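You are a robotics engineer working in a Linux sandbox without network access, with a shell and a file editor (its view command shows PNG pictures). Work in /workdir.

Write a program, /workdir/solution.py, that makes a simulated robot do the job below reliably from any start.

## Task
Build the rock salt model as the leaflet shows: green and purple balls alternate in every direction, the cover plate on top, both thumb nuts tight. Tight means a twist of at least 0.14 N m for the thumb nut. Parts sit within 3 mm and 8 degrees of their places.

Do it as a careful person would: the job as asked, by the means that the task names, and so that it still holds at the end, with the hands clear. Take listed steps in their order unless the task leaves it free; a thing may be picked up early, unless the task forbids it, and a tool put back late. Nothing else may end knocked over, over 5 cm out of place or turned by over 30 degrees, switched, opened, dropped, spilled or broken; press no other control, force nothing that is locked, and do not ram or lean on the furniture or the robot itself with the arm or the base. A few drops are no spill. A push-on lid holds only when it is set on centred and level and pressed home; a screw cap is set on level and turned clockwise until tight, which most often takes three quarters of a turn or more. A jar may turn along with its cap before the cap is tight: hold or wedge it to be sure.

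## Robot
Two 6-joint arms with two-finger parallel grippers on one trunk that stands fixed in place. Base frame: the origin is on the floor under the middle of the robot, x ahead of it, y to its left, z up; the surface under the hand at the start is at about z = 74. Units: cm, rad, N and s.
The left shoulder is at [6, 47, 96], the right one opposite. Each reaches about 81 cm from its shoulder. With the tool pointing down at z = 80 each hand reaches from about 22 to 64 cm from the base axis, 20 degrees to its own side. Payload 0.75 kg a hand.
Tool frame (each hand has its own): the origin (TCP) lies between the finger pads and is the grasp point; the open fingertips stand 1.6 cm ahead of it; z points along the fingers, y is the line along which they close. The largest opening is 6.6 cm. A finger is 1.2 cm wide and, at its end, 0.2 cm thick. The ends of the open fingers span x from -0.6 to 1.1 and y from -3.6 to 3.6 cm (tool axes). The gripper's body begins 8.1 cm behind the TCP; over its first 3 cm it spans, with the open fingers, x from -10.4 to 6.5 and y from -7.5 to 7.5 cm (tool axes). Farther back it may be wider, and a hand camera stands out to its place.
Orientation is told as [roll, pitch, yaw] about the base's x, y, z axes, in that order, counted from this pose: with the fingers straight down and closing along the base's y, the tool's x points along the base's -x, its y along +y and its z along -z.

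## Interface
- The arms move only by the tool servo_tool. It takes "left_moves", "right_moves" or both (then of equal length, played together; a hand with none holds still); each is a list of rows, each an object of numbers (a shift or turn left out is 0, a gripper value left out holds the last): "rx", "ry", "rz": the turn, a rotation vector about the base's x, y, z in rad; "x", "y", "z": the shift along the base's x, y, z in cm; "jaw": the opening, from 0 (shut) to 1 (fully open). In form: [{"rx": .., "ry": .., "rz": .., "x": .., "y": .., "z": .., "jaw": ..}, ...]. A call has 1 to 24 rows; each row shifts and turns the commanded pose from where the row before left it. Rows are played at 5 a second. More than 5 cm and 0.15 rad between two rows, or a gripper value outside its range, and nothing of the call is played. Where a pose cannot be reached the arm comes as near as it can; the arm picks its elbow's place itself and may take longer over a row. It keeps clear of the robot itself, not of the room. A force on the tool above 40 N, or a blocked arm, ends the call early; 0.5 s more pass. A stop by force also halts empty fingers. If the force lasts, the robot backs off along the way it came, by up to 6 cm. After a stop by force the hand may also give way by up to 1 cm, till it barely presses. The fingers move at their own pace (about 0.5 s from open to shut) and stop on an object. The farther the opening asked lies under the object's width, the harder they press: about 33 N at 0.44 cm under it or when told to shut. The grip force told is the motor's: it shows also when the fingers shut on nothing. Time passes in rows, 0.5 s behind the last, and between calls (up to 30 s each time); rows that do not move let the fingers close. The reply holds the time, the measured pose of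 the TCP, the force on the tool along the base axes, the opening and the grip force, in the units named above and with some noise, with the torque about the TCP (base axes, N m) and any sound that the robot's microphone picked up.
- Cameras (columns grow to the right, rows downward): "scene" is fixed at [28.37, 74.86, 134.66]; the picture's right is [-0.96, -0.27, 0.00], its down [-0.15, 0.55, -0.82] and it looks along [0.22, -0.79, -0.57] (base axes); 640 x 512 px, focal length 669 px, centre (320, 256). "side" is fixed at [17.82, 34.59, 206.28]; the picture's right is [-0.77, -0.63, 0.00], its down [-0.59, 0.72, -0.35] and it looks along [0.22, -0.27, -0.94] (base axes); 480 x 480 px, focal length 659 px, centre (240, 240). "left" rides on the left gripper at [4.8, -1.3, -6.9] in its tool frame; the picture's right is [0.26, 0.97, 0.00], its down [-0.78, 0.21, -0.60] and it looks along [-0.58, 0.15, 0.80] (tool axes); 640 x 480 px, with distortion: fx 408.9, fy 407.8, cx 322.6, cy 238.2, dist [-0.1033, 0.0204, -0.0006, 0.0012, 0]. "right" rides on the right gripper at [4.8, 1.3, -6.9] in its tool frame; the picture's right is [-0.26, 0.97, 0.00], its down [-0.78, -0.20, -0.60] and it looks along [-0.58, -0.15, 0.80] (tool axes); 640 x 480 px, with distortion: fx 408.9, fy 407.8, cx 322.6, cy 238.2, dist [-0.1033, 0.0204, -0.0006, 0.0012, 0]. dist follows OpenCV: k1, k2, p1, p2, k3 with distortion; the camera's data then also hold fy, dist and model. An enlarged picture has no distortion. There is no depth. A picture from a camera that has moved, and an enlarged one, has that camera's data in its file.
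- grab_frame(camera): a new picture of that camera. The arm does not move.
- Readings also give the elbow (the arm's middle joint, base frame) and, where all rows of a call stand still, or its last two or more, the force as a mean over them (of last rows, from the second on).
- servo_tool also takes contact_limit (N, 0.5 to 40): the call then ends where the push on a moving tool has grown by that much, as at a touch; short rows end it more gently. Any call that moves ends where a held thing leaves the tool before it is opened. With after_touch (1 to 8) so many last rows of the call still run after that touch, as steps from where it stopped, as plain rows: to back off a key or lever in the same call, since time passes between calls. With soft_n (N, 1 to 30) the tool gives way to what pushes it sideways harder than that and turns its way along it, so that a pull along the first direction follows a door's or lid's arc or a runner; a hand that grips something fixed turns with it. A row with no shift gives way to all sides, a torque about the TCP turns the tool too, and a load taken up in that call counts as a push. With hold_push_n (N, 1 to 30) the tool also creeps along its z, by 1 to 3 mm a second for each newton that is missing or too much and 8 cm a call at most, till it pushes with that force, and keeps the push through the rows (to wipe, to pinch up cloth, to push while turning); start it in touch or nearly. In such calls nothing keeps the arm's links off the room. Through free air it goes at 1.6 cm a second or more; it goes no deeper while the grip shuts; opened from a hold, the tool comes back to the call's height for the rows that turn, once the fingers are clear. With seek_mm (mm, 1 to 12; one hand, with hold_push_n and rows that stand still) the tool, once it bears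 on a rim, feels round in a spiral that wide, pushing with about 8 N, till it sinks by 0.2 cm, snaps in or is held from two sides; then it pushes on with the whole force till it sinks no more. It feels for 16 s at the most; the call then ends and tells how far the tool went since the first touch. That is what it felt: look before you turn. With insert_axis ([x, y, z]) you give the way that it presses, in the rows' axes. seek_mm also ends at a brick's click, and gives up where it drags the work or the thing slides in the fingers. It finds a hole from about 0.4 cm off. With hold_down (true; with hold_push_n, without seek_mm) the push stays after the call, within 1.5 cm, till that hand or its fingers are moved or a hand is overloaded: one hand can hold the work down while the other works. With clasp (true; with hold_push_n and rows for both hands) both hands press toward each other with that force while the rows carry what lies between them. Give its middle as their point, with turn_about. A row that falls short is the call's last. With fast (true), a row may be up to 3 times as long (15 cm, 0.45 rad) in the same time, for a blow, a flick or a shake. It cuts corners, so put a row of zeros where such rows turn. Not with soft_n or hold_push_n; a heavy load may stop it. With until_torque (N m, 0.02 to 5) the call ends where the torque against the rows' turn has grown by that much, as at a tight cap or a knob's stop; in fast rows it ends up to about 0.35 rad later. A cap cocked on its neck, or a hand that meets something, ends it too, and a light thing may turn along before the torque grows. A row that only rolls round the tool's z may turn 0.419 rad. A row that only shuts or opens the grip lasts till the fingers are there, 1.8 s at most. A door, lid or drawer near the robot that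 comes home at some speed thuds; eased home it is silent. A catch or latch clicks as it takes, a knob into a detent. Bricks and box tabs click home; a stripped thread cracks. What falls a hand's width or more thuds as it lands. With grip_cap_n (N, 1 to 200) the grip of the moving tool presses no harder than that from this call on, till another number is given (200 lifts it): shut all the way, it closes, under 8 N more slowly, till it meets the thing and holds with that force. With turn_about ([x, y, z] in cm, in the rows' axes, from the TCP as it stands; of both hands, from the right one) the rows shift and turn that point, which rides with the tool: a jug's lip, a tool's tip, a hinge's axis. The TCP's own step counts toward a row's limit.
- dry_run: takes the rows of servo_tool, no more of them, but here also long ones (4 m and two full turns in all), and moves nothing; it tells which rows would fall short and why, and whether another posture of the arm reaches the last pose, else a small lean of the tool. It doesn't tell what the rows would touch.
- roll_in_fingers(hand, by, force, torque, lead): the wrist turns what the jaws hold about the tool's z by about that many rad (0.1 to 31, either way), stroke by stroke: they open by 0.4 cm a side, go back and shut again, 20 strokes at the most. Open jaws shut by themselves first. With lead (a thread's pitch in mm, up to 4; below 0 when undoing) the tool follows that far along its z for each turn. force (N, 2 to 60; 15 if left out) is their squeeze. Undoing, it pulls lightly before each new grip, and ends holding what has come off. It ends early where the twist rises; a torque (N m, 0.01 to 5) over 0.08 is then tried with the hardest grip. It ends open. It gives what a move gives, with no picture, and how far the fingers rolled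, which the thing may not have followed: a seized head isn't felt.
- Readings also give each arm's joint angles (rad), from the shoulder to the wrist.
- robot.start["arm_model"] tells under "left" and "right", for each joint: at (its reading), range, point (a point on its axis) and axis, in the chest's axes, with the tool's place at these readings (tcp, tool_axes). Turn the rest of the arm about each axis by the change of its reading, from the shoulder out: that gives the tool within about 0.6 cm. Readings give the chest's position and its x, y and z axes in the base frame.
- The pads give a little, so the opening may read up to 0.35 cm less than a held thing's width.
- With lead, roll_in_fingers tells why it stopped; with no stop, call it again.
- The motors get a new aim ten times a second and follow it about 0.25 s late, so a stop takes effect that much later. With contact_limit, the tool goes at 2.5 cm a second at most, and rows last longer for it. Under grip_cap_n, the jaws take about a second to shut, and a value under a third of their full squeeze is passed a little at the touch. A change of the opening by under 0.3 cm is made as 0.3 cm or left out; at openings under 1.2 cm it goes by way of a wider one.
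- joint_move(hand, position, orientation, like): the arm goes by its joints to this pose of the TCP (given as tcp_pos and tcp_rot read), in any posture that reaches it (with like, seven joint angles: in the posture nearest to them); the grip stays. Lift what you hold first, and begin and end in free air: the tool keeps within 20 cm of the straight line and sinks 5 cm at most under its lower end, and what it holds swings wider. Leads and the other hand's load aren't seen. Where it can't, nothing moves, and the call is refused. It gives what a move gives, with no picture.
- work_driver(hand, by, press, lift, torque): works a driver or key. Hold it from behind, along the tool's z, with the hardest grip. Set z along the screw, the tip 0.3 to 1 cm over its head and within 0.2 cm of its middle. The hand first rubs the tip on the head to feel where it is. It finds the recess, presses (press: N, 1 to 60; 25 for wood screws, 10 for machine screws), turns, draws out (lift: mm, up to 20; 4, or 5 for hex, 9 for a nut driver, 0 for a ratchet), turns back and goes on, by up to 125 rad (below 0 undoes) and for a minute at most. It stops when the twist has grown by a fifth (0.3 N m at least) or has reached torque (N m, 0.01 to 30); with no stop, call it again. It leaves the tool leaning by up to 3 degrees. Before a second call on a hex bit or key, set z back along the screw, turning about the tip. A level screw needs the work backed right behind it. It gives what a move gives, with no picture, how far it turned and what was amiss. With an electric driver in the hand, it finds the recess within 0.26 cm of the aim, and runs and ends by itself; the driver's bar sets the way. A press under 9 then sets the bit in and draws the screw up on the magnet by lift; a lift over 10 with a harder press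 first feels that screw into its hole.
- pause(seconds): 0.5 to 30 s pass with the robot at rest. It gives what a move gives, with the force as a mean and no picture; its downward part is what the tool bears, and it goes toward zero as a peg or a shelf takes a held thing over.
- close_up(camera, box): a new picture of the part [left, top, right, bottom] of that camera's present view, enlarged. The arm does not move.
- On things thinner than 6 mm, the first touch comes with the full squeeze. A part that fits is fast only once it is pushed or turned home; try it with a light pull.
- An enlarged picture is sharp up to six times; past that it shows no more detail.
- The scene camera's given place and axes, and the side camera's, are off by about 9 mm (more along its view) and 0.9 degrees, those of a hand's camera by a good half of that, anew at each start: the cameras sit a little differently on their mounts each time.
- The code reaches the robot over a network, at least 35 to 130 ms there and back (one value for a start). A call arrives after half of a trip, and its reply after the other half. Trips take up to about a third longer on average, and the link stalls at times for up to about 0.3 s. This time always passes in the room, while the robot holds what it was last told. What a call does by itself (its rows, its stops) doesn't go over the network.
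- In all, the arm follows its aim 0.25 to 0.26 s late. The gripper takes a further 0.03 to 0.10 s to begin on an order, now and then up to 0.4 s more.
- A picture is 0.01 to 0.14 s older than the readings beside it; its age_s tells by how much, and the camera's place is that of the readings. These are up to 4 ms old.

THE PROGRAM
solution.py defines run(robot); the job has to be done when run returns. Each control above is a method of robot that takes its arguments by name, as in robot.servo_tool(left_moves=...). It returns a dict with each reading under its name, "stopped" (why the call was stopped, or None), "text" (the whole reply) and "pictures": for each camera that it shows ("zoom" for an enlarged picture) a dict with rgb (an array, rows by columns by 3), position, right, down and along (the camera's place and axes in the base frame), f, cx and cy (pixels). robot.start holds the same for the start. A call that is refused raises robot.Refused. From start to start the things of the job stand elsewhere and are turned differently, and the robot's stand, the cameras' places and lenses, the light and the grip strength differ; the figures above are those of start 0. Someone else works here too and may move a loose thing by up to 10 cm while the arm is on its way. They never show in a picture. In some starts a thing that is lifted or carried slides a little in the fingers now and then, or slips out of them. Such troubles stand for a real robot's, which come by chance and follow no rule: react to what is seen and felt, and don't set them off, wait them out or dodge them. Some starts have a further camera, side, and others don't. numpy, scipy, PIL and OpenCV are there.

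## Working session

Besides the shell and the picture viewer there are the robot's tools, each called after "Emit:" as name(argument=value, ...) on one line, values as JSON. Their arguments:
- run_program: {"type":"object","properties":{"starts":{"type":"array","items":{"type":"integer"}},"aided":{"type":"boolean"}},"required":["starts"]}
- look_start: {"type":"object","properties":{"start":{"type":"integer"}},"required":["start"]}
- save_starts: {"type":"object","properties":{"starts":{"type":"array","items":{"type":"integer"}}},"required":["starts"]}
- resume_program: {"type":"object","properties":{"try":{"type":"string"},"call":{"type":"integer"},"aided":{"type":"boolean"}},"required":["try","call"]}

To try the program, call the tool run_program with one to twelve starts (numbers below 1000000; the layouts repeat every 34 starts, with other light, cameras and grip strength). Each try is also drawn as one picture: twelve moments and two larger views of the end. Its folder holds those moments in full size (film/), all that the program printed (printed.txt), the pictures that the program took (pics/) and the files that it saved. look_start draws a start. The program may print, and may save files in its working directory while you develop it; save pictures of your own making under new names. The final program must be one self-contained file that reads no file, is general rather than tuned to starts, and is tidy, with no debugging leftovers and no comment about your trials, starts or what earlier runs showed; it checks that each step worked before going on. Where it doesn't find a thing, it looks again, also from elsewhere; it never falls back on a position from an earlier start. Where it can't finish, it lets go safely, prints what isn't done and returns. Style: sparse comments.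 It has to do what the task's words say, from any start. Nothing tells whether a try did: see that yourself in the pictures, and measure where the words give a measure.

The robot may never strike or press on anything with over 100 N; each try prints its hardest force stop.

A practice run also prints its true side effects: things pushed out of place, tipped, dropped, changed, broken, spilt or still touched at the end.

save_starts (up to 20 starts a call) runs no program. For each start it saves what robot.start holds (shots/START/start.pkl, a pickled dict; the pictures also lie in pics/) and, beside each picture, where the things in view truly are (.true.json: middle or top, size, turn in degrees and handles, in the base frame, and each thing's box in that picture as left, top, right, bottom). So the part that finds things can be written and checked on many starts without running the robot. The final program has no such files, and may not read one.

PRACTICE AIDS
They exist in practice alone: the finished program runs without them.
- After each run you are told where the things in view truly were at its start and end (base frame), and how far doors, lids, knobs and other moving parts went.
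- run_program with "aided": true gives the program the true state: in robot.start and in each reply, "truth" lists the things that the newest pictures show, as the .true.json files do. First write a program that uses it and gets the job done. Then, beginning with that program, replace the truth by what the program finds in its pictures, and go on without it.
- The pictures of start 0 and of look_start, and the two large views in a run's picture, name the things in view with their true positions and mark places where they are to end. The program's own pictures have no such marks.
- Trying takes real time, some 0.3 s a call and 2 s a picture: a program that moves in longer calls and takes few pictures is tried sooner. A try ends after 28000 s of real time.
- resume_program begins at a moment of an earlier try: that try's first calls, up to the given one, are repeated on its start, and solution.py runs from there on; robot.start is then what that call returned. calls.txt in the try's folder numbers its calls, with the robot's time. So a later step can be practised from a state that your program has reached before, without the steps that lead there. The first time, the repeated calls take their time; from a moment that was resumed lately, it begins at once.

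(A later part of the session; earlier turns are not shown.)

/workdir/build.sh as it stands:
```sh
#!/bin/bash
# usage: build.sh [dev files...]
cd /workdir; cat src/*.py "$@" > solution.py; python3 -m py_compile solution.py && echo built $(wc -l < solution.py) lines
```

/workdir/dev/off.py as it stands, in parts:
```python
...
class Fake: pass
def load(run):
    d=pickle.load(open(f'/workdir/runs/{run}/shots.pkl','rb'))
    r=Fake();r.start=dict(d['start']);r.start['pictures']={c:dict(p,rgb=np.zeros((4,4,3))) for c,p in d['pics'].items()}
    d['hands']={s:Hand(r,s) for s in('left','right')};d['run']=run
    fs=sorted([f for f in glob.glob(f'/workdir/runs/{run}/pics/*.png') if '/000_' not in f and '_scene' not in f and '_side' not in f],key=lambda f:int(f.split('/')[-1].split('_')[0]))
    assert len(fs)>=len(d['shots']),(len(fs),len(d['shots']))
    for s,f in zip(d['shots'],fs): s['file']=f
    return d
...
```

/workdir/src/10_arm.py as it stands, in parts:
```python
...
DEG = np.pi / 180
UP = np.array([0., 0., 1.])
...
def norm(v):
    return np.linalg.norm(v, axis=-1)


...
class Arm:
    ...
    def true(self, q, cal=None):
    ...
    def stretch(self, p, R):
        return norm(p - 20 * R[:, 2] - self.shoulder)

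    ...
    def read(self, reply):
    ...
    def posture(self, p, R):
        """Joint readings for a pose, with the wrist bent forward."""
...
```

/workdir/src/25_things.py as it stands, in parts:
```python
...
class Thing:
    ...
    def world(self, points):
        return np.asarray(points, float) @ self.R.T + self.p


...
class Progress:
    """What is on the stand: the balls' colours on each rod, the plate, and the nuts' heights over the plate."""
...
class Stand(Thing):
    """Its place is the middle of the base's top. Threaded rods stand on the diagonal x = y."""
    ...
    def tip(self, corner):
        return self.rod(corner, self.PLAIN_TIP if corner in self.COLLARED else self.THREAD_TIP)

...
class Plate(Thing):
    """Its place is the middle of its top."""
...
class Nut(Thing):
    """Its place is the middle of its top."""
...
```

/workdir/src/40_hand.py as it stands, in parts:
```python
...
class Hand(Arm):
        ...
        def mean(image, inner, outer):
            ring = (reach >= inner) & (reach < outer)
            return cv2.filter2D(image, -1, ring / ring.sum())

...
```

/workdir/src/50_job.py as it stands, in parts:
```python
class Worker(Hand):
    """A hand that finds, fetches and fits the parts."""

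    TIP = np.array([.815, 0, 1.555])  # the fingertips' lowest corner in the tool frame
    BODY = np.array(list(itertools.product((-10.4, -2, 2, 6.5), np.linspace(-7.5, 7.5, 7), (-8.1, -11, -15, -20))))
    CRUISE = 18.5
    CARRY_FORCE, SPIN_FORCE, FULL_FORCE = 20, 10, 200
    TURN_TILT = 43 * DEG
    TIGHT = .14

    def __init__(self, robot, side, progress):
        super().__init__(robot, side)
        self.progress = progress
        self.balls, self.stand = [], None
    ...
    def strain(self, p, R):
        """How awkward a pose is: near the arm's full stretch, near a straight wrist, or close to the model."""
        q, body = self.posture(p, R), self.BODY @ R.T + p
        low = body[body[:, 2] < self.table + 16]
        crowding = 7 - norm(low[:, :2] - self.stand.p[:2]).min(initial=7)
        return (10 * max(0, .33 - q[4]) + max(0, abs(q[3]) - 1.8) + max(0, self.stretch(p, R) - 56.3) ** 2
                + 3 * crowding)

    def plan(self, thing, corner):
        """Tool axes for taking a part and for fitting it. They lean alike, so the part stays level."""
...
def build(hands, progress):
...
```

```bash
cd /workdir; wc -l src/*; cat > dev/p5.py <<'E'
from off import *
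import sys
def truth(k):
    T={}
    for f in glob.glob(f'/workdir/shots/{k}/pics/*.true.json'):
        for t in json.load(open(f))['things']: T[(t['name'],tuple(t['centre']))]=t
    return list(T.values())
bottle=np.array([47.5,-40])
for k in range(34):
    r=Fake(); r.start=pickle.load(open(f'/workdir/shots/{k}/start.pkl','rb'))
    pr=Progress(); h=Worker(r,'right',pr); h.stand=Stand([51.5,1,75.7],0,pr)
    T=truth(k); B=[t['centre'] for t in T if 'ball' in t['name'] and t['centre'][1]<0]; h.board=np.mean(B,0)
    out=[]; t0=time.time()
    P=[t for t in T if 'plate' in t['name']]; N=sorted([t for t in T if 'nut' in t['name']],key=lambda t:norm(t['centre']-h.shoulder))
    jobs=[(Plate(t['centre']+UP*.4,t['yaw']*DEG),(0,0)) for t in P]+[(Nut(t['centre']+UP*.7),c) for t,c in zip(N,[(1,1),(-1,-1)])]
    for th,c in jobs:
        R,R2=h.plan(th,c); p=th.p-UP*th.depth-R@h.TIP; body=h.BODY@R.T+p; q=h.posture(p,R)
        low=body[body[:,2]<84]; tip=h.stand.world(h.stand.tip(c))+UP*2
        out.append('(%3d,%2d>%2d) s%.1f/%.1f w%.2f st%4.1f b%4.1f z%.1f'%(np.arctan2(R[1,2],R[0,2])/DEG,np.arccos(-R[2,2])/DEG,np.arctan2(R2[1,2],R2[0,2])/DEG,h.stretch(p,R),h.stretch(tip-R2@h.TIP,R2),q[4],norm(body[body[:,2]<89][:,:2]-[51.5,1]).min(),norm(low[:,:2]-bottle).min(),body[:,2].min()))
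    print(k,' | '.join(out),'%.1fs'%(time.time()-t0))
E
cd dev; python3 p5.py
```

```text
  239 src/10_arm.py
   74 src/20_view.py
  199 src/25_things.py
   76 src/30_balls.py
  270 src/40_hand.py
  432 src/50_job.py
 1290 total
0 ( 18,45>89) s48.5/57.0 w0.04 st21.4 b 5.8 z78.1 | (-29,39>46) s54.7/56.3 w0.79 st16.8 b10.1 z78.9 | ( -9,27>46) s56.5/55.9 w0.84 st10.3 b16.1 z81.0 2.6s
1 ( -5,45>89) s55.2/57.0 w0.57 st11.1 b15.4 z78.1 | (-20,40>46) s55.2/56.3 w0.74 st12.9 b13.0 z78.9 | ( 19,46>46) s56.5/49.7 w0.34 st10.8 b17.1 z77.8 4.4s
2 (  3,46>89) s49.6/57.0 w0.31 st17.9 b 8.2 z78.1 | (-29,39>46) s53.4/56.3 w0.78 st15.6 b 9.9 z78.9 | ( 20,28>46) s56.2/55.9 w0.68 st14.1 b15.1 z81.0 2.6s
3 ( -6,46>89) s54.3/57.0 w0.61 st 9.6 b16.6 z78.1 | (-10,39>46) s51.9/56.3 w0.55 st15.2 b11.0 z78.9 | ( 29,39>46) s56.5/51.7 w0.43 st10.6 b19.4 z78.9 3.6s
4 (  0,45>89) s53.5/57.0 w0.47 st12.2 b14.1 z78.1 | (-10,39>46) s53.0/56.3 w0.56 st15.6 b11.0 z78.9 | ( 29,39>46) s56.3/51.7 w0.42 st11.2 b19.0 z78.9 3.8s
5 ( 23,45>89) s48.1/57.0 w0.03 st16.9 b 7.5 z78.1 | (-20,40>46) s53.5/56.3 w0.69 st14.0 b11.5 z78.9 | ( 29,27>46) s53.9/55.9 w0.58 st10.7 b15.3 z81.0 2.6s
6 ( -4,45>89) s56.7/57.0 w0.60 st10.3 b16.4 z78.1 | (-20,42>46) s56.5/55.7 w0.77 st12.1 b14.3 z78.5 | ( 29,45>46) s57.7/49.7 w0.37 st12.3 b18.2 z77.8 5.0s
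7 (  5,46>89) s54.9/57.0 w0.46 st 9.1 b17.0 z78.1 | (  0,39>46) s54.2/56.3 w0.51 st14.1 b13.5 z78.9 | ( 40,43>46) s56.7/50.3 w0.38 st 7.9 b19.4 z78.1 4.6s
8 ( -6,46>89) s45.3/57.0 w0.44 st18.5 b 7.7 z78.1 | (-29,39>46) s46.9/56.3 w0.67 st18.3 b 5.0 z78.9 | (  9,27>46) s52.1/55.9 w0.56 st14.4 b11.7 z81.0 1.8s
9 ( -6,46>89) s50.9/57.0 w0.56 st10.4 b15.8 z78.1 | (-20,40>46) s50.3/56.3 w0.67 st13.3 b11.6 z78.9 | ( 19,30>46) s56.4/55.2 w0.66 st 8.0 b18.6 z80.7 2.5s
10 (  0,45>89) s56.8/57.0 w0.65 st 4.0 b22.0 z78.1 | ( 10,39>46) s53.0/56.3 w0.40 st12.3 b14.7 z78.9 | ( 50,45>46) s58.1/49.7 w0.46 st 5.5 b22.5 z77.8 5.0s
11 ( -4,45>89) s53.7/57.0 w0.54 st11.2 b15.0 z78.1 | (-10,39>46) s52.3/56.3 w0.54 st15.8 b10.5 z78.9 | ( 29,39>46) s56.3/51.7 w0.42 st11.3 b18.9 z78.9 3.7s
12 ( 71,45>89) s50.2/57.0 w0.66 st19.5 b10.1 z78.1 | (-10,39>46) s45.8/56.3 w0.54 st14.6 b11.6 z78.9 | ( 40,27>46) s56.1/55.9 w0.67 st 7.0 b19.3 z81.0 2.4s
13 ( 11,45>89) s50.5/57.0 w0.26 st14.4 b11.1 z78.1 | (-20,40>46) s54.0/56.3 w0.71 st12.8 b12.6 z78.9 | ( 29,31>46) s55.8/54.5 w0.57 st 9.9 b17.8 z80.3 3.1s
14 ( 14,45>89) s48.6/57.0 w0.14 st17.6 b 7.5 z78.1 | (-20,40>46) s52.8/56.3 w0.66 st15.5 b10.1 z78.9 | ( 20,28>46) s55.2/55.9 w0.64 st11.7 b15.4 z81.0 2.8s
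15 ( -3,46>89) s55.6/57.0 w0.59 st 8.7 b17.5 z78.1 | (  0,39>46) s53.0/56.3 w0.46 st15.9 b11.8 z78.9 | ( 40,45>46) s56.7/49.7 w0.35 st10.3 b18.6 z77.8 4.4s
16 (  2,45>89) s50.9/57.0 w0.48 st 9.1 b16.9 z78.1 | (-10,39>46) s50.5/56.3 w0.57 st13.1 b13.0 z78.9 | ( 70,46>46) s55.3/49.7 w0.65 st11.9 b18.0 z77.8 2.8s
17 (  4,45>89) s50.9/57.0 w0.40 st11.1 b14.4 z78.1 | (  0,39>46) s50.0/56.3 w0.40 st16.5 b10.0 z78.9 | ( 40,31>46) s56.2/54.5 w0.60 st 8.1 b19.5 z80.3 3.0s
18 ( -3,46>89) s54.2/57.0 w0.52 st11.8 b14.5 z78.1 | (-10,39>46) s53.1/56.3 w0.55 st16.1 b10.7 z78.9 | ( 29,42>46) s56.4/51.0 w0.39 st12.2 b16.6 z78.5 4.0s
19 ( -5,45>89) s55.8/57.0 w0.64 st 7.3 b18.9 z78.1 | (  0,39>46) s52.4/56.3 w0.46 st14.9 b12.1 z78.9 | ( 40,45>46) s56.7/49.7 w0.34 st 9.3 b19.1 z77.8 4.3s
20 ( -1,45>89) s48.2/57.0 w0.50 st10.6 b15.5 z78.1 | (  0,39>46) s45.5/56.3 w0.36 st17.1 b 8.9 z78.9 | ( 29,36>46) s51.7/53.1 w0.34 st 7.0 b17.2 z79.6 2.2s
21 ( -9,45>89) s55.5/57.0 w0.70 st 6.5 b19.7 z78.1 | (  0,39>46) s51.0/56.3 w0.44 st15.0 b11.5 z78.9 | ( 40,43>46) s56.3/50.3 w0.36 st 8.8 b18.7 z78.1 3.8s
22 (  4,45>89) s49.9/57.0 w0.29 st17.6 b 8.5 z78.1 | (-20,40>46) s52.3/56.3 w0.63 st17.0 b 8.8 z78.9 | (  9,29>46) s56.3/55.2 w0.68 st12.1 b15.8 z80.7 2.8s
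23 (-10,45>89) s54.6/57.0 w0.58 st13.3 b12.9 z78.1 | (-29,39>46) s55.3/56.3 w0.82 st15.2 b11.5 z78.9 | (  9,45>46) s56.1/49.7 w0.40 st13.1 b15.1 z77.8 3.9s
24 (  0,45>89) s47.3/57.0 w0.43 st13.9 b12.1 z78.1 | (-20,40>46) s48.3/56.3 w0.62 st15.8 b 9.1 z78.9 | ( 20,28>46) s53.9/55.9 w0.60 st 9.4 b15.9 z81.0 2.0s
25 ( 12,46>89) s46.7/57.0 w0.22 st15.1 b 9.0 z78.1 | (-29,39>46) s52.4/56.3 w0.81 st11.9 b11.6 z78.9 | ( 20,28>46) s53.5/55.9 w0.58 st 9.1 b15.8 z81.0 2.1s
26 (  0,45>89) s53.3/57.0 w0.46 st12.6 b13.8 z78.1 | (-20,40>46) s54.4/56.3 w0.72 st13.1 b12.5 z78.9 | ( 20,40>46) s56.3/51.7 w0.45 st10.2 b18.6 z78.9 3.6s
27 ( -6,46>89) s52.0/57.0 w0.56 st11.4 b14.9 z78.1 | (-10,39>46) s49.8/56.3 w0.50 st16.9 b 9.2 z78.9 | ( 20,34>46) s56.2/53.8 w0.57 st10.0 b17.9 z80.0 2.6s
28 ( -4,45>89) s52.2/57.0 w0.50 st12.9 b13.4 z78.1 | (-10,39>46) s50.8/56.3 w0.50 st17.6 b 8.7 z78.9 | ( 39,36>46) s56.2/53.0 w0.53 st13.0 b18.5 z79.6 3.0s
29 (-19,45>89) s49.9/57.0 w0.67 st13.5 b11.7 z78.1 | (-29,39>46) s48.0/56.3 w0.70 st16.4 b 6.9 z78.9 | (  9,27>46) s55.4/55.9 w0.67 st13.7 b14.0 z81.0 2.0s
30 (  1,45>89) s50.4/57.0 w0.44 st12.0 b14.0 z78.1 | (-20,40>46) s51.5/56.3 w0.68 st13.0 b12.0 z78.9 | ( 19,30>46) s56.4/55.2 w0.66 st 8.3 b18.5 z80.7 2.5s
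31 ( -4,45>89) s54.2/57.0 w0.56 st 9.8 b16.4 z78.1 | (-10,39>46) s52.5/56.3 w0.57 st14.6 b11.7 z78.9 | ( 20,42>46) s56.4/51.0 w0.43 st 8.5 b18.0 z78.5 3.6s
32 ( 21,45>89) s50.8/57.0 w0.09 st18.1 b 9.2 z78.1 | (-20,40>46) s55.9/56.3 w0.74 st14.5 b12.5 z78.9 | (  9,31>46) s56.1/54.5 w0.65 st10.1 b17.1 z80.3 3.2s
33 ( -9,45>89) s54.5/57.0 w0.59 st11.9 b14.2 z78.1 | (-20,40>46) s53.6/56.3 w0.67 st15.2 b10.7 z78.9 | ( 29,42>46) s56.3/51.0 w0.38 st14.5 b15.7 z78.5 3.8s
```

```bash
cd /workdir; python3 - <<'E'
s=open('src/50_job.py').read()
s=s.replace('''    BODY = np.array(list(itertools.product((-10.4, -2, 2, 6.5), np.linspace(-7.5, 7.5, 7), (-8.1, -11, -15, -20))))
''','''    BODY = np.array([*itertools.product((-2, 2), np.linspace(-7.5, 7.5, 7), (-8.1, -11)),
                     *itertools.product((-4, 0, 6.5), (-4, 0, 4), (-8.1, -11, -15, -20))])
''')
s=s.replace('''10 * max(0, .33 - q[4]) + max(0, abs(q[3]) - 1.8)''','''100 * max(0, .36 - q[4]) ** 2 + max(0, abs(q[3]) - 1.8)''')
open('src/50_job.py','w').write(s)
E
./build.sh dev/hook.py dev/full.py
```

```text
built 1366 lines
```

Emit:
run_program(starts=[0,10,3,16], aided=true)

```text
start 0: the program ran to its end; ended at 974 s after 618 calls; force stops 0; side effects: none; picture: runs/023_start0/film.png
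truly, at the start (base frame, cm): sodium ball middle [49.5, -15.9, 76.3], turned -92.0 degrees; sodium ball middle [43.2, -21.7, 76.3], turned -92.0 degrees; chloride ball middle [49.4, -21.9, 77.2], turned -92.0 degrees; chloride ball middle [49.7, -9.9, 77.2], turned -92.0 degrees; sodium ball middle [43.5, -9.7, 76.3], turned -92.0 degrees; sodium ball middle [49.5, 18.6, 76.3], turned -108.0 degrees; chloride ball middle [43.3, -15.7, 77.2], turned -92.0 degrees; chloride ball middle [51.4, 24.3, 77.2], turned -108.0 degrees; sodium ball middle [43.6, 20.5, 76.3], turned -108.0 degrees; sodium ball middle [45.5, 26.3, 76.3], turned -108.0 degrees; chloride ball middle [53.2, 30.1, 77.2], turned -108.0 degrees; chloride ball middle [47.3, 32.0, 77.2], turned -108.0 degrees; cover plate middle [65.2, -24.9, 76.0], turned -72.0 degrees; thumb nut middle [63.3, -18.9, 75.5], turned 108.0 degrees; thumb nut middle [67.2, -31.0, 75.5], turned 108.0 degrees; peg board middle [46.4, -15.8, 75.1], turned -92.0 degrees
truly, at the end (base frame, cm): sodium ball middle [55.2, 4.0, 83.9], turned -15.0 degrees; sodium ball middle [55.3, 4.1, 77.8], turned -20.0 degrees; chloride ball middle [55.3, 4.1, 80.8], turned -15.0 degrees; chloride ball middle [52.3, 2.3, 83.9], turned -25.0 degrees; sodium ball middle [52.4, 2.4, 80.9], turned -31.0 degrees; sodium ball middle [50.7, 5.2, 83.9], turned -121.0 degrees; chloride ball middle [52.4, 2.4, 77.8], turned -14.0 degrees; chloride ball middle [53.5, 6.9, 83.9], turned -122.0 degrees; sodium ball middle [53.5, 6.9, 80.9], turned -164.0 degrees; sodium ball middle [50.6, 5.3, 77.8], turned -121.0 degrees; chloride ball middle [50.6, 5.2, 80.8], turned -123.0 degrees; chloride ball middle [53.6, 7.0, 77.8], turned -132.0 degrees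; cover plate middle [52.9, 4.7, 86.3], turned 30.0 degrees; thumb nut middle [63.2, -19.0, 75.5], turned 107.0 degrees; thumb nut middle [53.6, 7.0, 87.4], turned -170.0 degrees; peg board middle [48.0, 25.6, 75.1], turned -108.0 degrees
Not finished: the right hand doesn't find the stand.

start 10: the program ran to its end; ended at 710 s after 490 calls; force stops 0; side effects: none; picture: runs/023_start10/film.png
truly, at the start (base frame, cm): sodium ball middle [48.5, -21.4, 76.3], turned -92.0 degrees; sodium ball middle [42.1, -27.2, 76.3], turned -92.0 degrees; chloride ball middle [48.3, -27.4, 77.2], turned -92.0 degrees; chloride ball middle [48.7, -15.4, 77.2], turned -92.0 degrees; sodium ball middle [42.5, -15.2, 76.3], turned -92.0 degrees; sodium ball middle [50.6, 13.3, 76.3], turned -78.0 degrees; chloride ball middle [42.3, -21.2, 77.2], turned -92.0 degrees; chloride ball middle [49.4, 19.2, 77.2], turned -78.0 degrees; sodium ball middle [44.5, 12.1, 76.3], turned -78.0 degrees; sodium ball middle [43.3, 18.0, 76.3], turned -78.0 degrees; chloride ball middle [48.1, 25.1, 77.2], turned -78.0 degrees; chloride ball middle [42.1, 23.8, 77.2], turned -78.0 degrees; cover plate middle [64.1, -10.5, 76.0], turned -90.0 degrees; thumb nut middle [64.1, -4.1, 75.5], turned 90.0 degrees; thumb nut middle [64.0, -16.9, 75.5], turned 90.0 degrees; peg board middle [45.4, -21.3, 75.1], turned -92.0 degrees
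truly, at the end (base frame, cm): sodium ball middle [53.2, -0.7, 83.9], turned -48.0 degrees; sodium ball middle [53.2, -0.6, 77.8], turned -47.0 degrees; chloride ball middle [53.1, -0.7, 80.8], turned -36.0 degrees; chloride ball middle [49.8, -0.7, 83.9], turned -44.0 degrees; sodium ball middle [49.8, -0.6, 80.9], turned -49.0 degrees; sodium ball middle [49.8, 2.7, 83.9], turned -107.0 degrees; chloride ball middle [49.8, -0.7, 77.8], turned -46.0 degrees; chloride ball middle [53.2, 2.7, 83.9], turned -124.0 degrees; sodium ball middle [53.2, 2.7, 80.9], turned -124.0 degrees; sodium ball middle [49.9, 2.7, 77.8], turned -125.0 degrees; chloride ball middle [49.8, 2.7, 80.8], turned -125.0 degrees; chloride ball middle [53.1, 2.6, 77.8], turned -124.0 degrees; cover plate middle [51.5, 1.0, 86.3], turned 0.0 degrees; thumb nut middle [64.1, -4.1, 75.5], turned 90.0 degrees; thumb nut middle [64.1, -7.8, 75.5], turned -146.0 degrees; peg board middle [44.9, -22.3, 75.1], turned -91.0 degrees
Not finished: a thumb nut isn't seen on its rod.

start 3: the program ran to its end; ended at 2137 s after 1288 calls; force stops 0; side effects: none; picture: runs/023_start3/film.png
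truly, at the start (base frame, cm): sodium ball middle [52.6, -19.6, 76.3], turned -64.0 degrees; sodium ball middle [49.6, -27.7, 76.3], turned -64.0 degrees; chloride ball middle [55.2, -25.0, 77.2], turned -64.0 degrees; chloride ball middle [50.0, -14.2, 77.2], turned -64.0 degrees; sodium ball middle [44.4, -16.9, 76.3], turned -64.0 degrees; sodium ball middle [52.7, 16.6, 76.3], turned -67.0 degrees; chloride ball middle [47.0, -22.3, 77.2], turned -64.0 degrees; chloride ball middle [50.4, 22.1, 77.2], turned -67.0 degrees; sodium ball middle [47.0, 14.2, 76.3], turned -67.0 degrees; sodium ball middle [44.7, 19.7, 76.3], turned -67.0 degrees; chloride ball middle [48.1, 27.6, 77.2], turned -67.0 degrees; chloride ball middle [42.3, 25.2, 77.2], turned -67.0 degrees; cover plate middle [65.2, -17.9, 76.0], turned -97.0 degrees; thumb nut middle [65.9, -11.6, 75.5], turned 83.0 degrees; thumb nut middle [64.4, -24.3, 75.5], turned 83.0 degrees; wash bottle middle [47.5, -40.0, 78.2], turned -99.0 degrees
truly, at the end (base frame, cm): sodium ball middle [53.4, -0.2, 83.9], turned -18.0 degrees; sodium ball middle [53.4, -0.2, 77.8], turned 1.0 degrees; chloride ball middle [53.4, -0.3, 80.8], turned -15.0 degrees; chloride ball middle [50.1, -0.4, 83.9], turned -18.0 degrees; sodium ball middle [50.2, -0.5, 80.9], turned -17.0 degrees; sodium ball middle [49.9, 2.9, 83.9], turned -111.0 degrees; chloride ball middle [50.1, -0.5, 77.8], turned -15.0 degrees; chloride ball middle [53.3, 3.1, 83.9], turned -106.0 degrees; sodium ball middle [53.3, 3.1, 80.9], turned -106.0 degrees; sodium ball middle [49.9, 2.9, 77.8], turned -110.0 degrees; chloride ball middle [49.9, 2.9, 80.8], turned -109.0 degrees; chloride ball middle [53.3, 3.1, 77.8], turned -106.0 degrees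; cover plate middle [51.7, 1.3, 86.3], turned 2.0 degrees; thumb nut middle [50.1, -0.4, 87.4], turned -164.0 degrees; thumb nut middle [53.3, 3.1, 87.4], turned 118.0 degrees; peg board middle [47.4, 21.1, 75.1], turned -67.0 degrees
Not finished: a thumb nut isn't tight.

start 16: the program ran to its end; ended at 749 s after 527 calls; force stops 0; side effects: none; picture: runs/023_start16/film.png
truly, at the start (base frame, cm): sodium ball middle [49.1, -17.0, 76.3], turned -66.0 degrees; sodium ball middle [45.9, -25.0, 76.3], turned -66.0 degrees; chloride ball middle [51.6, -22.5, 77.2], turned -66.0 degrees; chloride ball middle [46.6, -11.5, 77.2], turned -66.0 degrees; sodium ball middle [41.0, -14.1, 76.3], turned -66.0 degrees; sodium ball middle [52.4, 15.0, 76.3], turned -95.0 degrees; chloride ball middle [43.4, -19.6, 77.2], turned -66.0 degrees; chloride ball middle [52.9, 21.0, 77.2], turned -95.0 degrees; sodium ball middle [46.2, 15.5, 76.3], turned -95.0 degrees; sodium ball middle [46.7, 21.5, 76.3], turned -95.0 degrees; chloride ball middle [53.4, 26.9, 77.2], turned -95.0 degrees; chloride ball middle [47.2, 27.5, 77.2], turned -95.0 degrees; cover plate middle [60.8, -15.2, 76.0], turned -88.0 degrees; thumb nut middle [60.6, -8.8, 75.5], turned 92.0 degrees; thumb nut middle [61.1, -21.6, 75.5], turned 92.0 degrees; peg board middle [46.3, -18.3, 75.1], turned -66.0 degrees
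truly, at the end (base frame, cm): sodium ball middle [53.2, -0.6, 83.9], turned -20.0 degrees; sodium ball middle [53.1, -0.6, 77.8], turned -24.0 degrees; chloride ball middle [53.2, -0.6, 80.8], turned -21.0 degrees; chloride ball middle [49.8, -0.7, 83.9], turned -18.0 degrees; sodium ball middle [49.8, -0.6, 80.9], turned -18.0 degrees; sodium ball middle [49.8, 2.7, 83.9], turned -131.0 degrees; chloride ball middle [49.8, -0.6, 77.8], turned -18.0 degrees; chloride ball middle [53.2, 2.7, 83.9], turned -138.0 degrees; sodium ball middle [53.2, 2.7, 80.9], turned -147.0 degrees; sodium ball middle [49.8, 2.7, 77.8], turned -140.0 degrees; chloride ball middle [49.8, 2.7, 80.8], turned -142.0 degrees; chloride ball middle [53.2, 2.7, 77.8], turned -150.0 degrees; cover plate middle [51.6, 1.0, 86.3], turned 0.0 degrees; thumb nut middle [60.5, -8.8, 75.5], turned 92.0 degrees; thumb nut middle [60.1, -20.8, 75.5], turned 92.0 degrees; peg board middle [49.1, 21.4, 75.1], turned -95.0 degrees
Not finished: the thumb nut doesn't go onto the stand.
```

```bash
cd /workdir; cat build.sh; wc -l src/*.py dev/*.py; cat src/10_arm.py
```

```text
#!/bin/bash
# usage: build.sh [dev files...]
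cd /workdir; cat src/*.py "$@" > solution.py; python3 -m py_compile solution.py && echo built $(wc -l < solution.py) lines
   239 src/10_arm.py
    74 src/20_view.py
   199 src/25_things.py
    76 src/30_balls.py
   270 src/40_hand.py
   433 src/50_job.py
     8 dev/a.py
   176 dev/b.py
   205 dev/c.py
    44 dev/e1.py
   125 dev/e2.py
    27 dev/e3.py
    11 dev/e4.py
    70 dev/e5.py
    39 dev/e6.py
    40 dev/e7.py
    42 dev/full.py
    33 dev/hook.py
    27 dev/kin.py
    41 dev/lib0.py
    11 dev/mont.py
    21 dev/o1.py
    10 dev/o2.py
    47 dev/o3.py
    12 dev/o4.py
    15 dev/o5.py
    11 dev/o6.py
     6 dev/o7.py
     8 dev/o8.py
    25 dev/o9.py
    30 dev/off.py
    22 dev/p1.py
    20 dev/p2.py
    26 dev/p3.py
    15 dev/p4.py
    20 dev/p5.py
    29 dev/res.py
     8 dev/st_017_start7.py
     8 dev/st_017_start9.py
    13 dev/state.py
    11 dev/tile.py
    72 dev/vis.py
  2619 total
"""Builds the rock salt model: twelve balls, the cover plate and two thumb nuts. Units: cm, rad, N."""
import itertools

import cv2
import numpy as np
from scipy.spatial.transform import Rotation

DEG = np.pi / 180
UP = np.array([0., 0., 1.])
TOOL_DOWN = np.diag([-1., 1., -1.])
MAX_GAP = 6.6


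class Failed(Exception):
    pass


def unit(v):
    v = np.asarray(v, float)
    return v / (np.linalg.norm(v, axis=-1, keepdims=True) + 1e-12)


def norm(v):
    return np.linalg.norm(v, axis=-1)


def rot(vector):
    return Rotation.from_rotvec(vector).as_matrix()


def rotvec(matrix):
    return Rotation.from_matrix(matrix).as_rotvec()


def wrap(angle, period=2 * np.pi):
    return (angle + period / 2) % period - period / 2


def heading(azimuth):
    return np.array([np.cos(azimuth), np.sin(azimuth), 0.])


def attitude(azimuth, tilt):
    """Tool axes with a level closing line and the fingers leaning from straight down toward azimuth."""
    return rot(UP * azimuth) @ rot([0, -tilt, 0]) @ TOOL_DOWN


def apply(matrix, vector):
    return (matrix @ vector[..., None])[..., 0]


def solve(residuals, x, robust, rounds=12):
    """Least squares in which the first `robust` residuals may be outliers."""
    for turn in range(rounds):
        r = residuals(x)
        J = np.array([residuals(x + step) - r for step in np.eye(len(x)) * 1e-5]).T / 1e-5
        weights = np.ones(len(r))
        scale = max(1.5, 2 * np.median(np.abs(r[:robust]))) * max(1, 4 - turn)
        weights[:robust] = 1 / (1 + (r[:robust] / scale) ** 2)
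        step = np.linalg.solve(J.T @ (J * weights[:, None]), J.T @ (weights * r))
        x = x - step
        if turn > 2 and np.abs(J @ step).max() < .05:
            break
    return x


class Arm:
    """One arm. Poses are true ones: the joint readings corrected by the calibration `cal`."""

    JOINTS = [0, 1, 3, 4, 5, 6]
    SLACK = np.array([3.5, 12, 7, 2, 2, 5]) * 1e-3
    RUN_UP = np.array([5, 8, 9, 12, 12, 14]) * 1e-3
    # joint offsets, sag of three joints, shift and lean of the base, shift and turn of the camera
    CAL_SIGMA = np.r_[[.03] * 3, [.05] * 3, .012, .006, .004, [.3] * 3, [.003] * 2, [.6] * 3, [.008] * 3]

    def __init__(self, robot, side):
        self.robot, self.side = robot, side
        start = robot.start
        model = start["arm_model"][side]
        chest, origin = np.array(start["chest axes"]).T, np.array(start["chest position"])
        self.zero = np.array(model["at"])[self.JOINTS]
        self.limits = np.array(model["range"])[self.JOINTS]
        self.axes = unit(np.array(model["axis"])[self.JOINTS] @ chest.T)
        self.points = np.array(model["point"])[self.JOINTS] @ chest.T + origin
        self.home = chest @ model["tcp"] + origin, rot(rotvec(chest @ np.array(model["tool_axes"]).T))
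        self.shoulder = self.points[1]
        self.sign = np.sign(self.shoulder[1])
        self.cal = np.zeros(len(self.CAL_SIGMA))
        self.drag = np.zeros(6)
        self.read(start)
        self.goal = self.q
        camera = View(start["pictures"][side])
        p, R = self.forward(self.q)
        self.mount = R.T @ (camera.p - p), R.T @ camera.R

    def forward(self, q, jacobian=False):
        q = np.asarray(q, float)
        R, t = np.eye(3), np.zeros(3)
        axes, points = [], []
        for i, (axis, point) in enumerate(zip(self.axes, self.points)):
            axes.append(R @ axis)
            points.append(R @ point + t)
            turn = rot((q[..., i] - self.zero[i])[..., None] * axis)
            t = t + apply(R, point - turn @ point)
            R = R @ turn
        p, R = R @ self.home[0] + t, R @ self.home[1]
        if not jacobian:
            return p, R
        return p, R, np.r_[np.cross(axes, p - np.array(points)).T, np.array(axes).T]

    def true(self, q, cal=None):
        cal = self.cal if cal is None else cal
        q = np.asarray(q, float)
        pitch = np.cumsum(q[..., [1, 2, 4]], axis=-1)
        sag = np.zeros_like(q)
        sag[..., 4] = np.cos(pitch[..., 2] - 1.57)
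        sag[..., 2] = .8 * np.cos(pitch[..., 1] - 1.57) + .3 * sag[..., 4]
        sag[..., 1] = .5 * np.sin(pitch[..., 0] + .2) + .6 * sag[..., 2]
        p, R = self.forward(q + cal[:6] + sag * [0, cal[6], cal[7], 0, cal[8], 0])
        lean = rot(np.r_[cal[12:14], 0])
        return (p - self.shoulder) @ lean.T + self.shoulder + cal[9:12], lean @ R

    def eye(self, cal=None):
        """The hand camera's place and axes in the tool frame."""
        cal = self.cal if cal is None else cal
        return self.mount[0] + cal[14:17], self.mount[1] @ rot(cal[17:20])

    def inverse(self, p, R, q=None, model=None):
        q = np.array(self.q if q is None else q)
        for _ in range(40):
            at, axes = (model or self.true)(q)
            J = self.forward(q, True)[2] * np.array([1, 1, 1, 20, 20, 20])[:, None]
            miss = np.r_[p - at, 20 * rotvec(R @ axes.T)]
            if norm(miss) < 2e-3:
                break
            step = np.linalg.solve(J.T @ J + .02 * np.eye(6), J.T @ miss)
            q += step * min(1, .3 / (np.abs(step).max() + 1e-12))
        return q

    def stretch(self, p, R):
        return norm(p - 20 * R[:, 2] - self.shoulder)

    def within_reach(self, p, R):
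        while self.stretch(p, R) > 58:
            p = p + .3 * unit(self.shoulder - p + 20 * R[:, 2])
        return p

    def bearing(self, p):
        return np.arctan2(p[1] - self.shoulder[1], p[0] - self.shoulder[0])

    def read(self, reply):
        side = self.side
        self.reply = reply
        R = Rotation.from_euler("xyz", reply[side + "_tcp_rot"]).as_matrix() @ TOOL_DOWN
        joints = np.array(reply[side + "_joint angles"])[self.JOINTS]
        self.q = self.inverse(np.array(reply[side + "_tcp_pos"]), R, joints, self.forward)
        self.gap = reply[side + "_finger_gap"]
        self.twist = reply[side + "_ft_torque"][2]

    def pose(self):
        return self.true(self.q)

    def learn(self, share):
        """Has the next move make up for this share of the last one's miss."""
        self.goal = self.goal + share * (self.q - self.goal)

    def follow(self, path, gap=None, hold=False, learn=1.):
        """Moves along the joint readings `path`, each aim ahead by its joint's dead band. Returns why it stopped."""
        self.learn(learn)
        aims, last = [self.goal + self.drag], self.goal
        for q in path:
            moves = (np.abs(q - last) > 1.5e-3) & (not hold)
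            self.drag = np.where(moves, np.sign(q - last) * self.SLACK, self.drag)
            last = np.where(moves, q, last)
            aims.append(q + self.drag)
        self.goal = path[-1]
        p, R = self.forward(np.array(aims))
        rows = []
        for i in range(len(path)):
            step = np.r_[p[i + 1] - p[i], rotvec(R[i + 1] @ R[i].T)]
            parts = int(max(norm(step[:3]) / 4.9, norm(step[3:]) / .147)) + 1
            rows += [dict(zip(("x", "y", "z", "rx", "ry", "rz"), (step / parts).tolist())) for _ in range(parts)]
        if gap is not None:
            rows[0]["jaw"] = float(np.clip(gap / MAX_GAP, 0, 1))
        for i in range(0, len(rows), 24):
            self.read(self.robot.servo_tool(**{self.side + "_moves": rows[i:i + 24]}))
            if self.reply["stopped"]:
                self.goal, self.drag = self.q, np.zeros(6)
                return self.reply["stopped"]

    def jaws(self, gap, force=None):
        options = {"grip_cap_n": force} if force else {}
        rows = [{"jaw": float(np.clip(gap / MAX_GAP, 0, 1))}]
        self.read(self.robot.servo_tool(**{self.side + "_moves": rows}, **options))

    def posture(self, p, R):
        """Joint readings for a pose, with the wrist bent forward."""
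        azimuth = self.bearing(p - 20 * R[:, 2])
        waist = self.zero[0] + self.axes[0, 2] * (azimuth - self.bearing(self.home[0]))
        wrist = self.inverse(p - 20 * R[:, 2] - 20 * UP, attitude(azimuth, 0), [waist, .5, 1.6, 0, 1, 0])
        forearm = self.true(wrist * [1, 1, 1, 0, 0, 0])[1]
        bend = forearm.T @ R[:, 2]
        roll = np.arctan2(-bend[1], bend[0]) * np.sign(self.axes[3] @ (self.points[4] - self.points[2]))
        q = self.inverse(p, R, np.r_[wrist[:3], -roll, np.arccos(min(bend[2], 1)), roll])
        q[[3, 5]] = wrap(q[[3, 5]])
        return q

    def line(self, p, R, start=None, pace=3.):
        """Joint readings along a straight move that eases in and out. The wrist's joints turn evenly."""
        q = first = self.q if start is None else start
        last = self.posture(p, R)
        p0, R0 = self.true(first)
        rows = max(norm(p - p0) / pace, norm(rotvec(R @ R0.T)) / .13, np.abs(last - first).max() / .2)
        path = []
        for t in (1 - np.cos(np.linspace(0, np.pi, int(1.4 * rows) + 3)[1:])) / 2:
            q = first + t * (last - first)
            for _ in range(3):
                J = self.forward(q, True)[2][:3, :3]
                q[:3] += np.linalg.solve(J.T @ J + .1 * np.eye(3), J.T @ (p0 + t * (p - p0) - self.true(q)[0]))
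            path.append(q)
        return path

    def move(self, p, R=None, pace=3.):
        R = self.pose()[1] if R is None else R
        return self.follow(self.line(self.within_reach(p, R), R, pace=pace))

    def line_up(self, grip, goal, R, tolerance, tries=8):
        """Brings the tool's point `grip` to `goal`, every joint arriving the way it goes on when the tool sinks."""
        q = self.posture(goal - R @ grip, R)
        way = np.where(self.posture(goal - R @ grip - UP, R) - q > -1e-3, 1, -1)
        for attempt in range(tries):
            self.follow([q - way * self.RUN_UP * share for share in (1, 1, 1, .6, .25, 0)], learn=(1, .8, .5)[min(attempt, 2)])
            p, axes = self.pose()
            if norm((p + axes @ grip - goal) * [1, 1, .4]) < tolerance:
                break

    def sink(self, depth, pace=.6):
        p, R = self.pose()
        return self.follow(self.line(p - UP * depth, R, pace=pace), hold=True)
```

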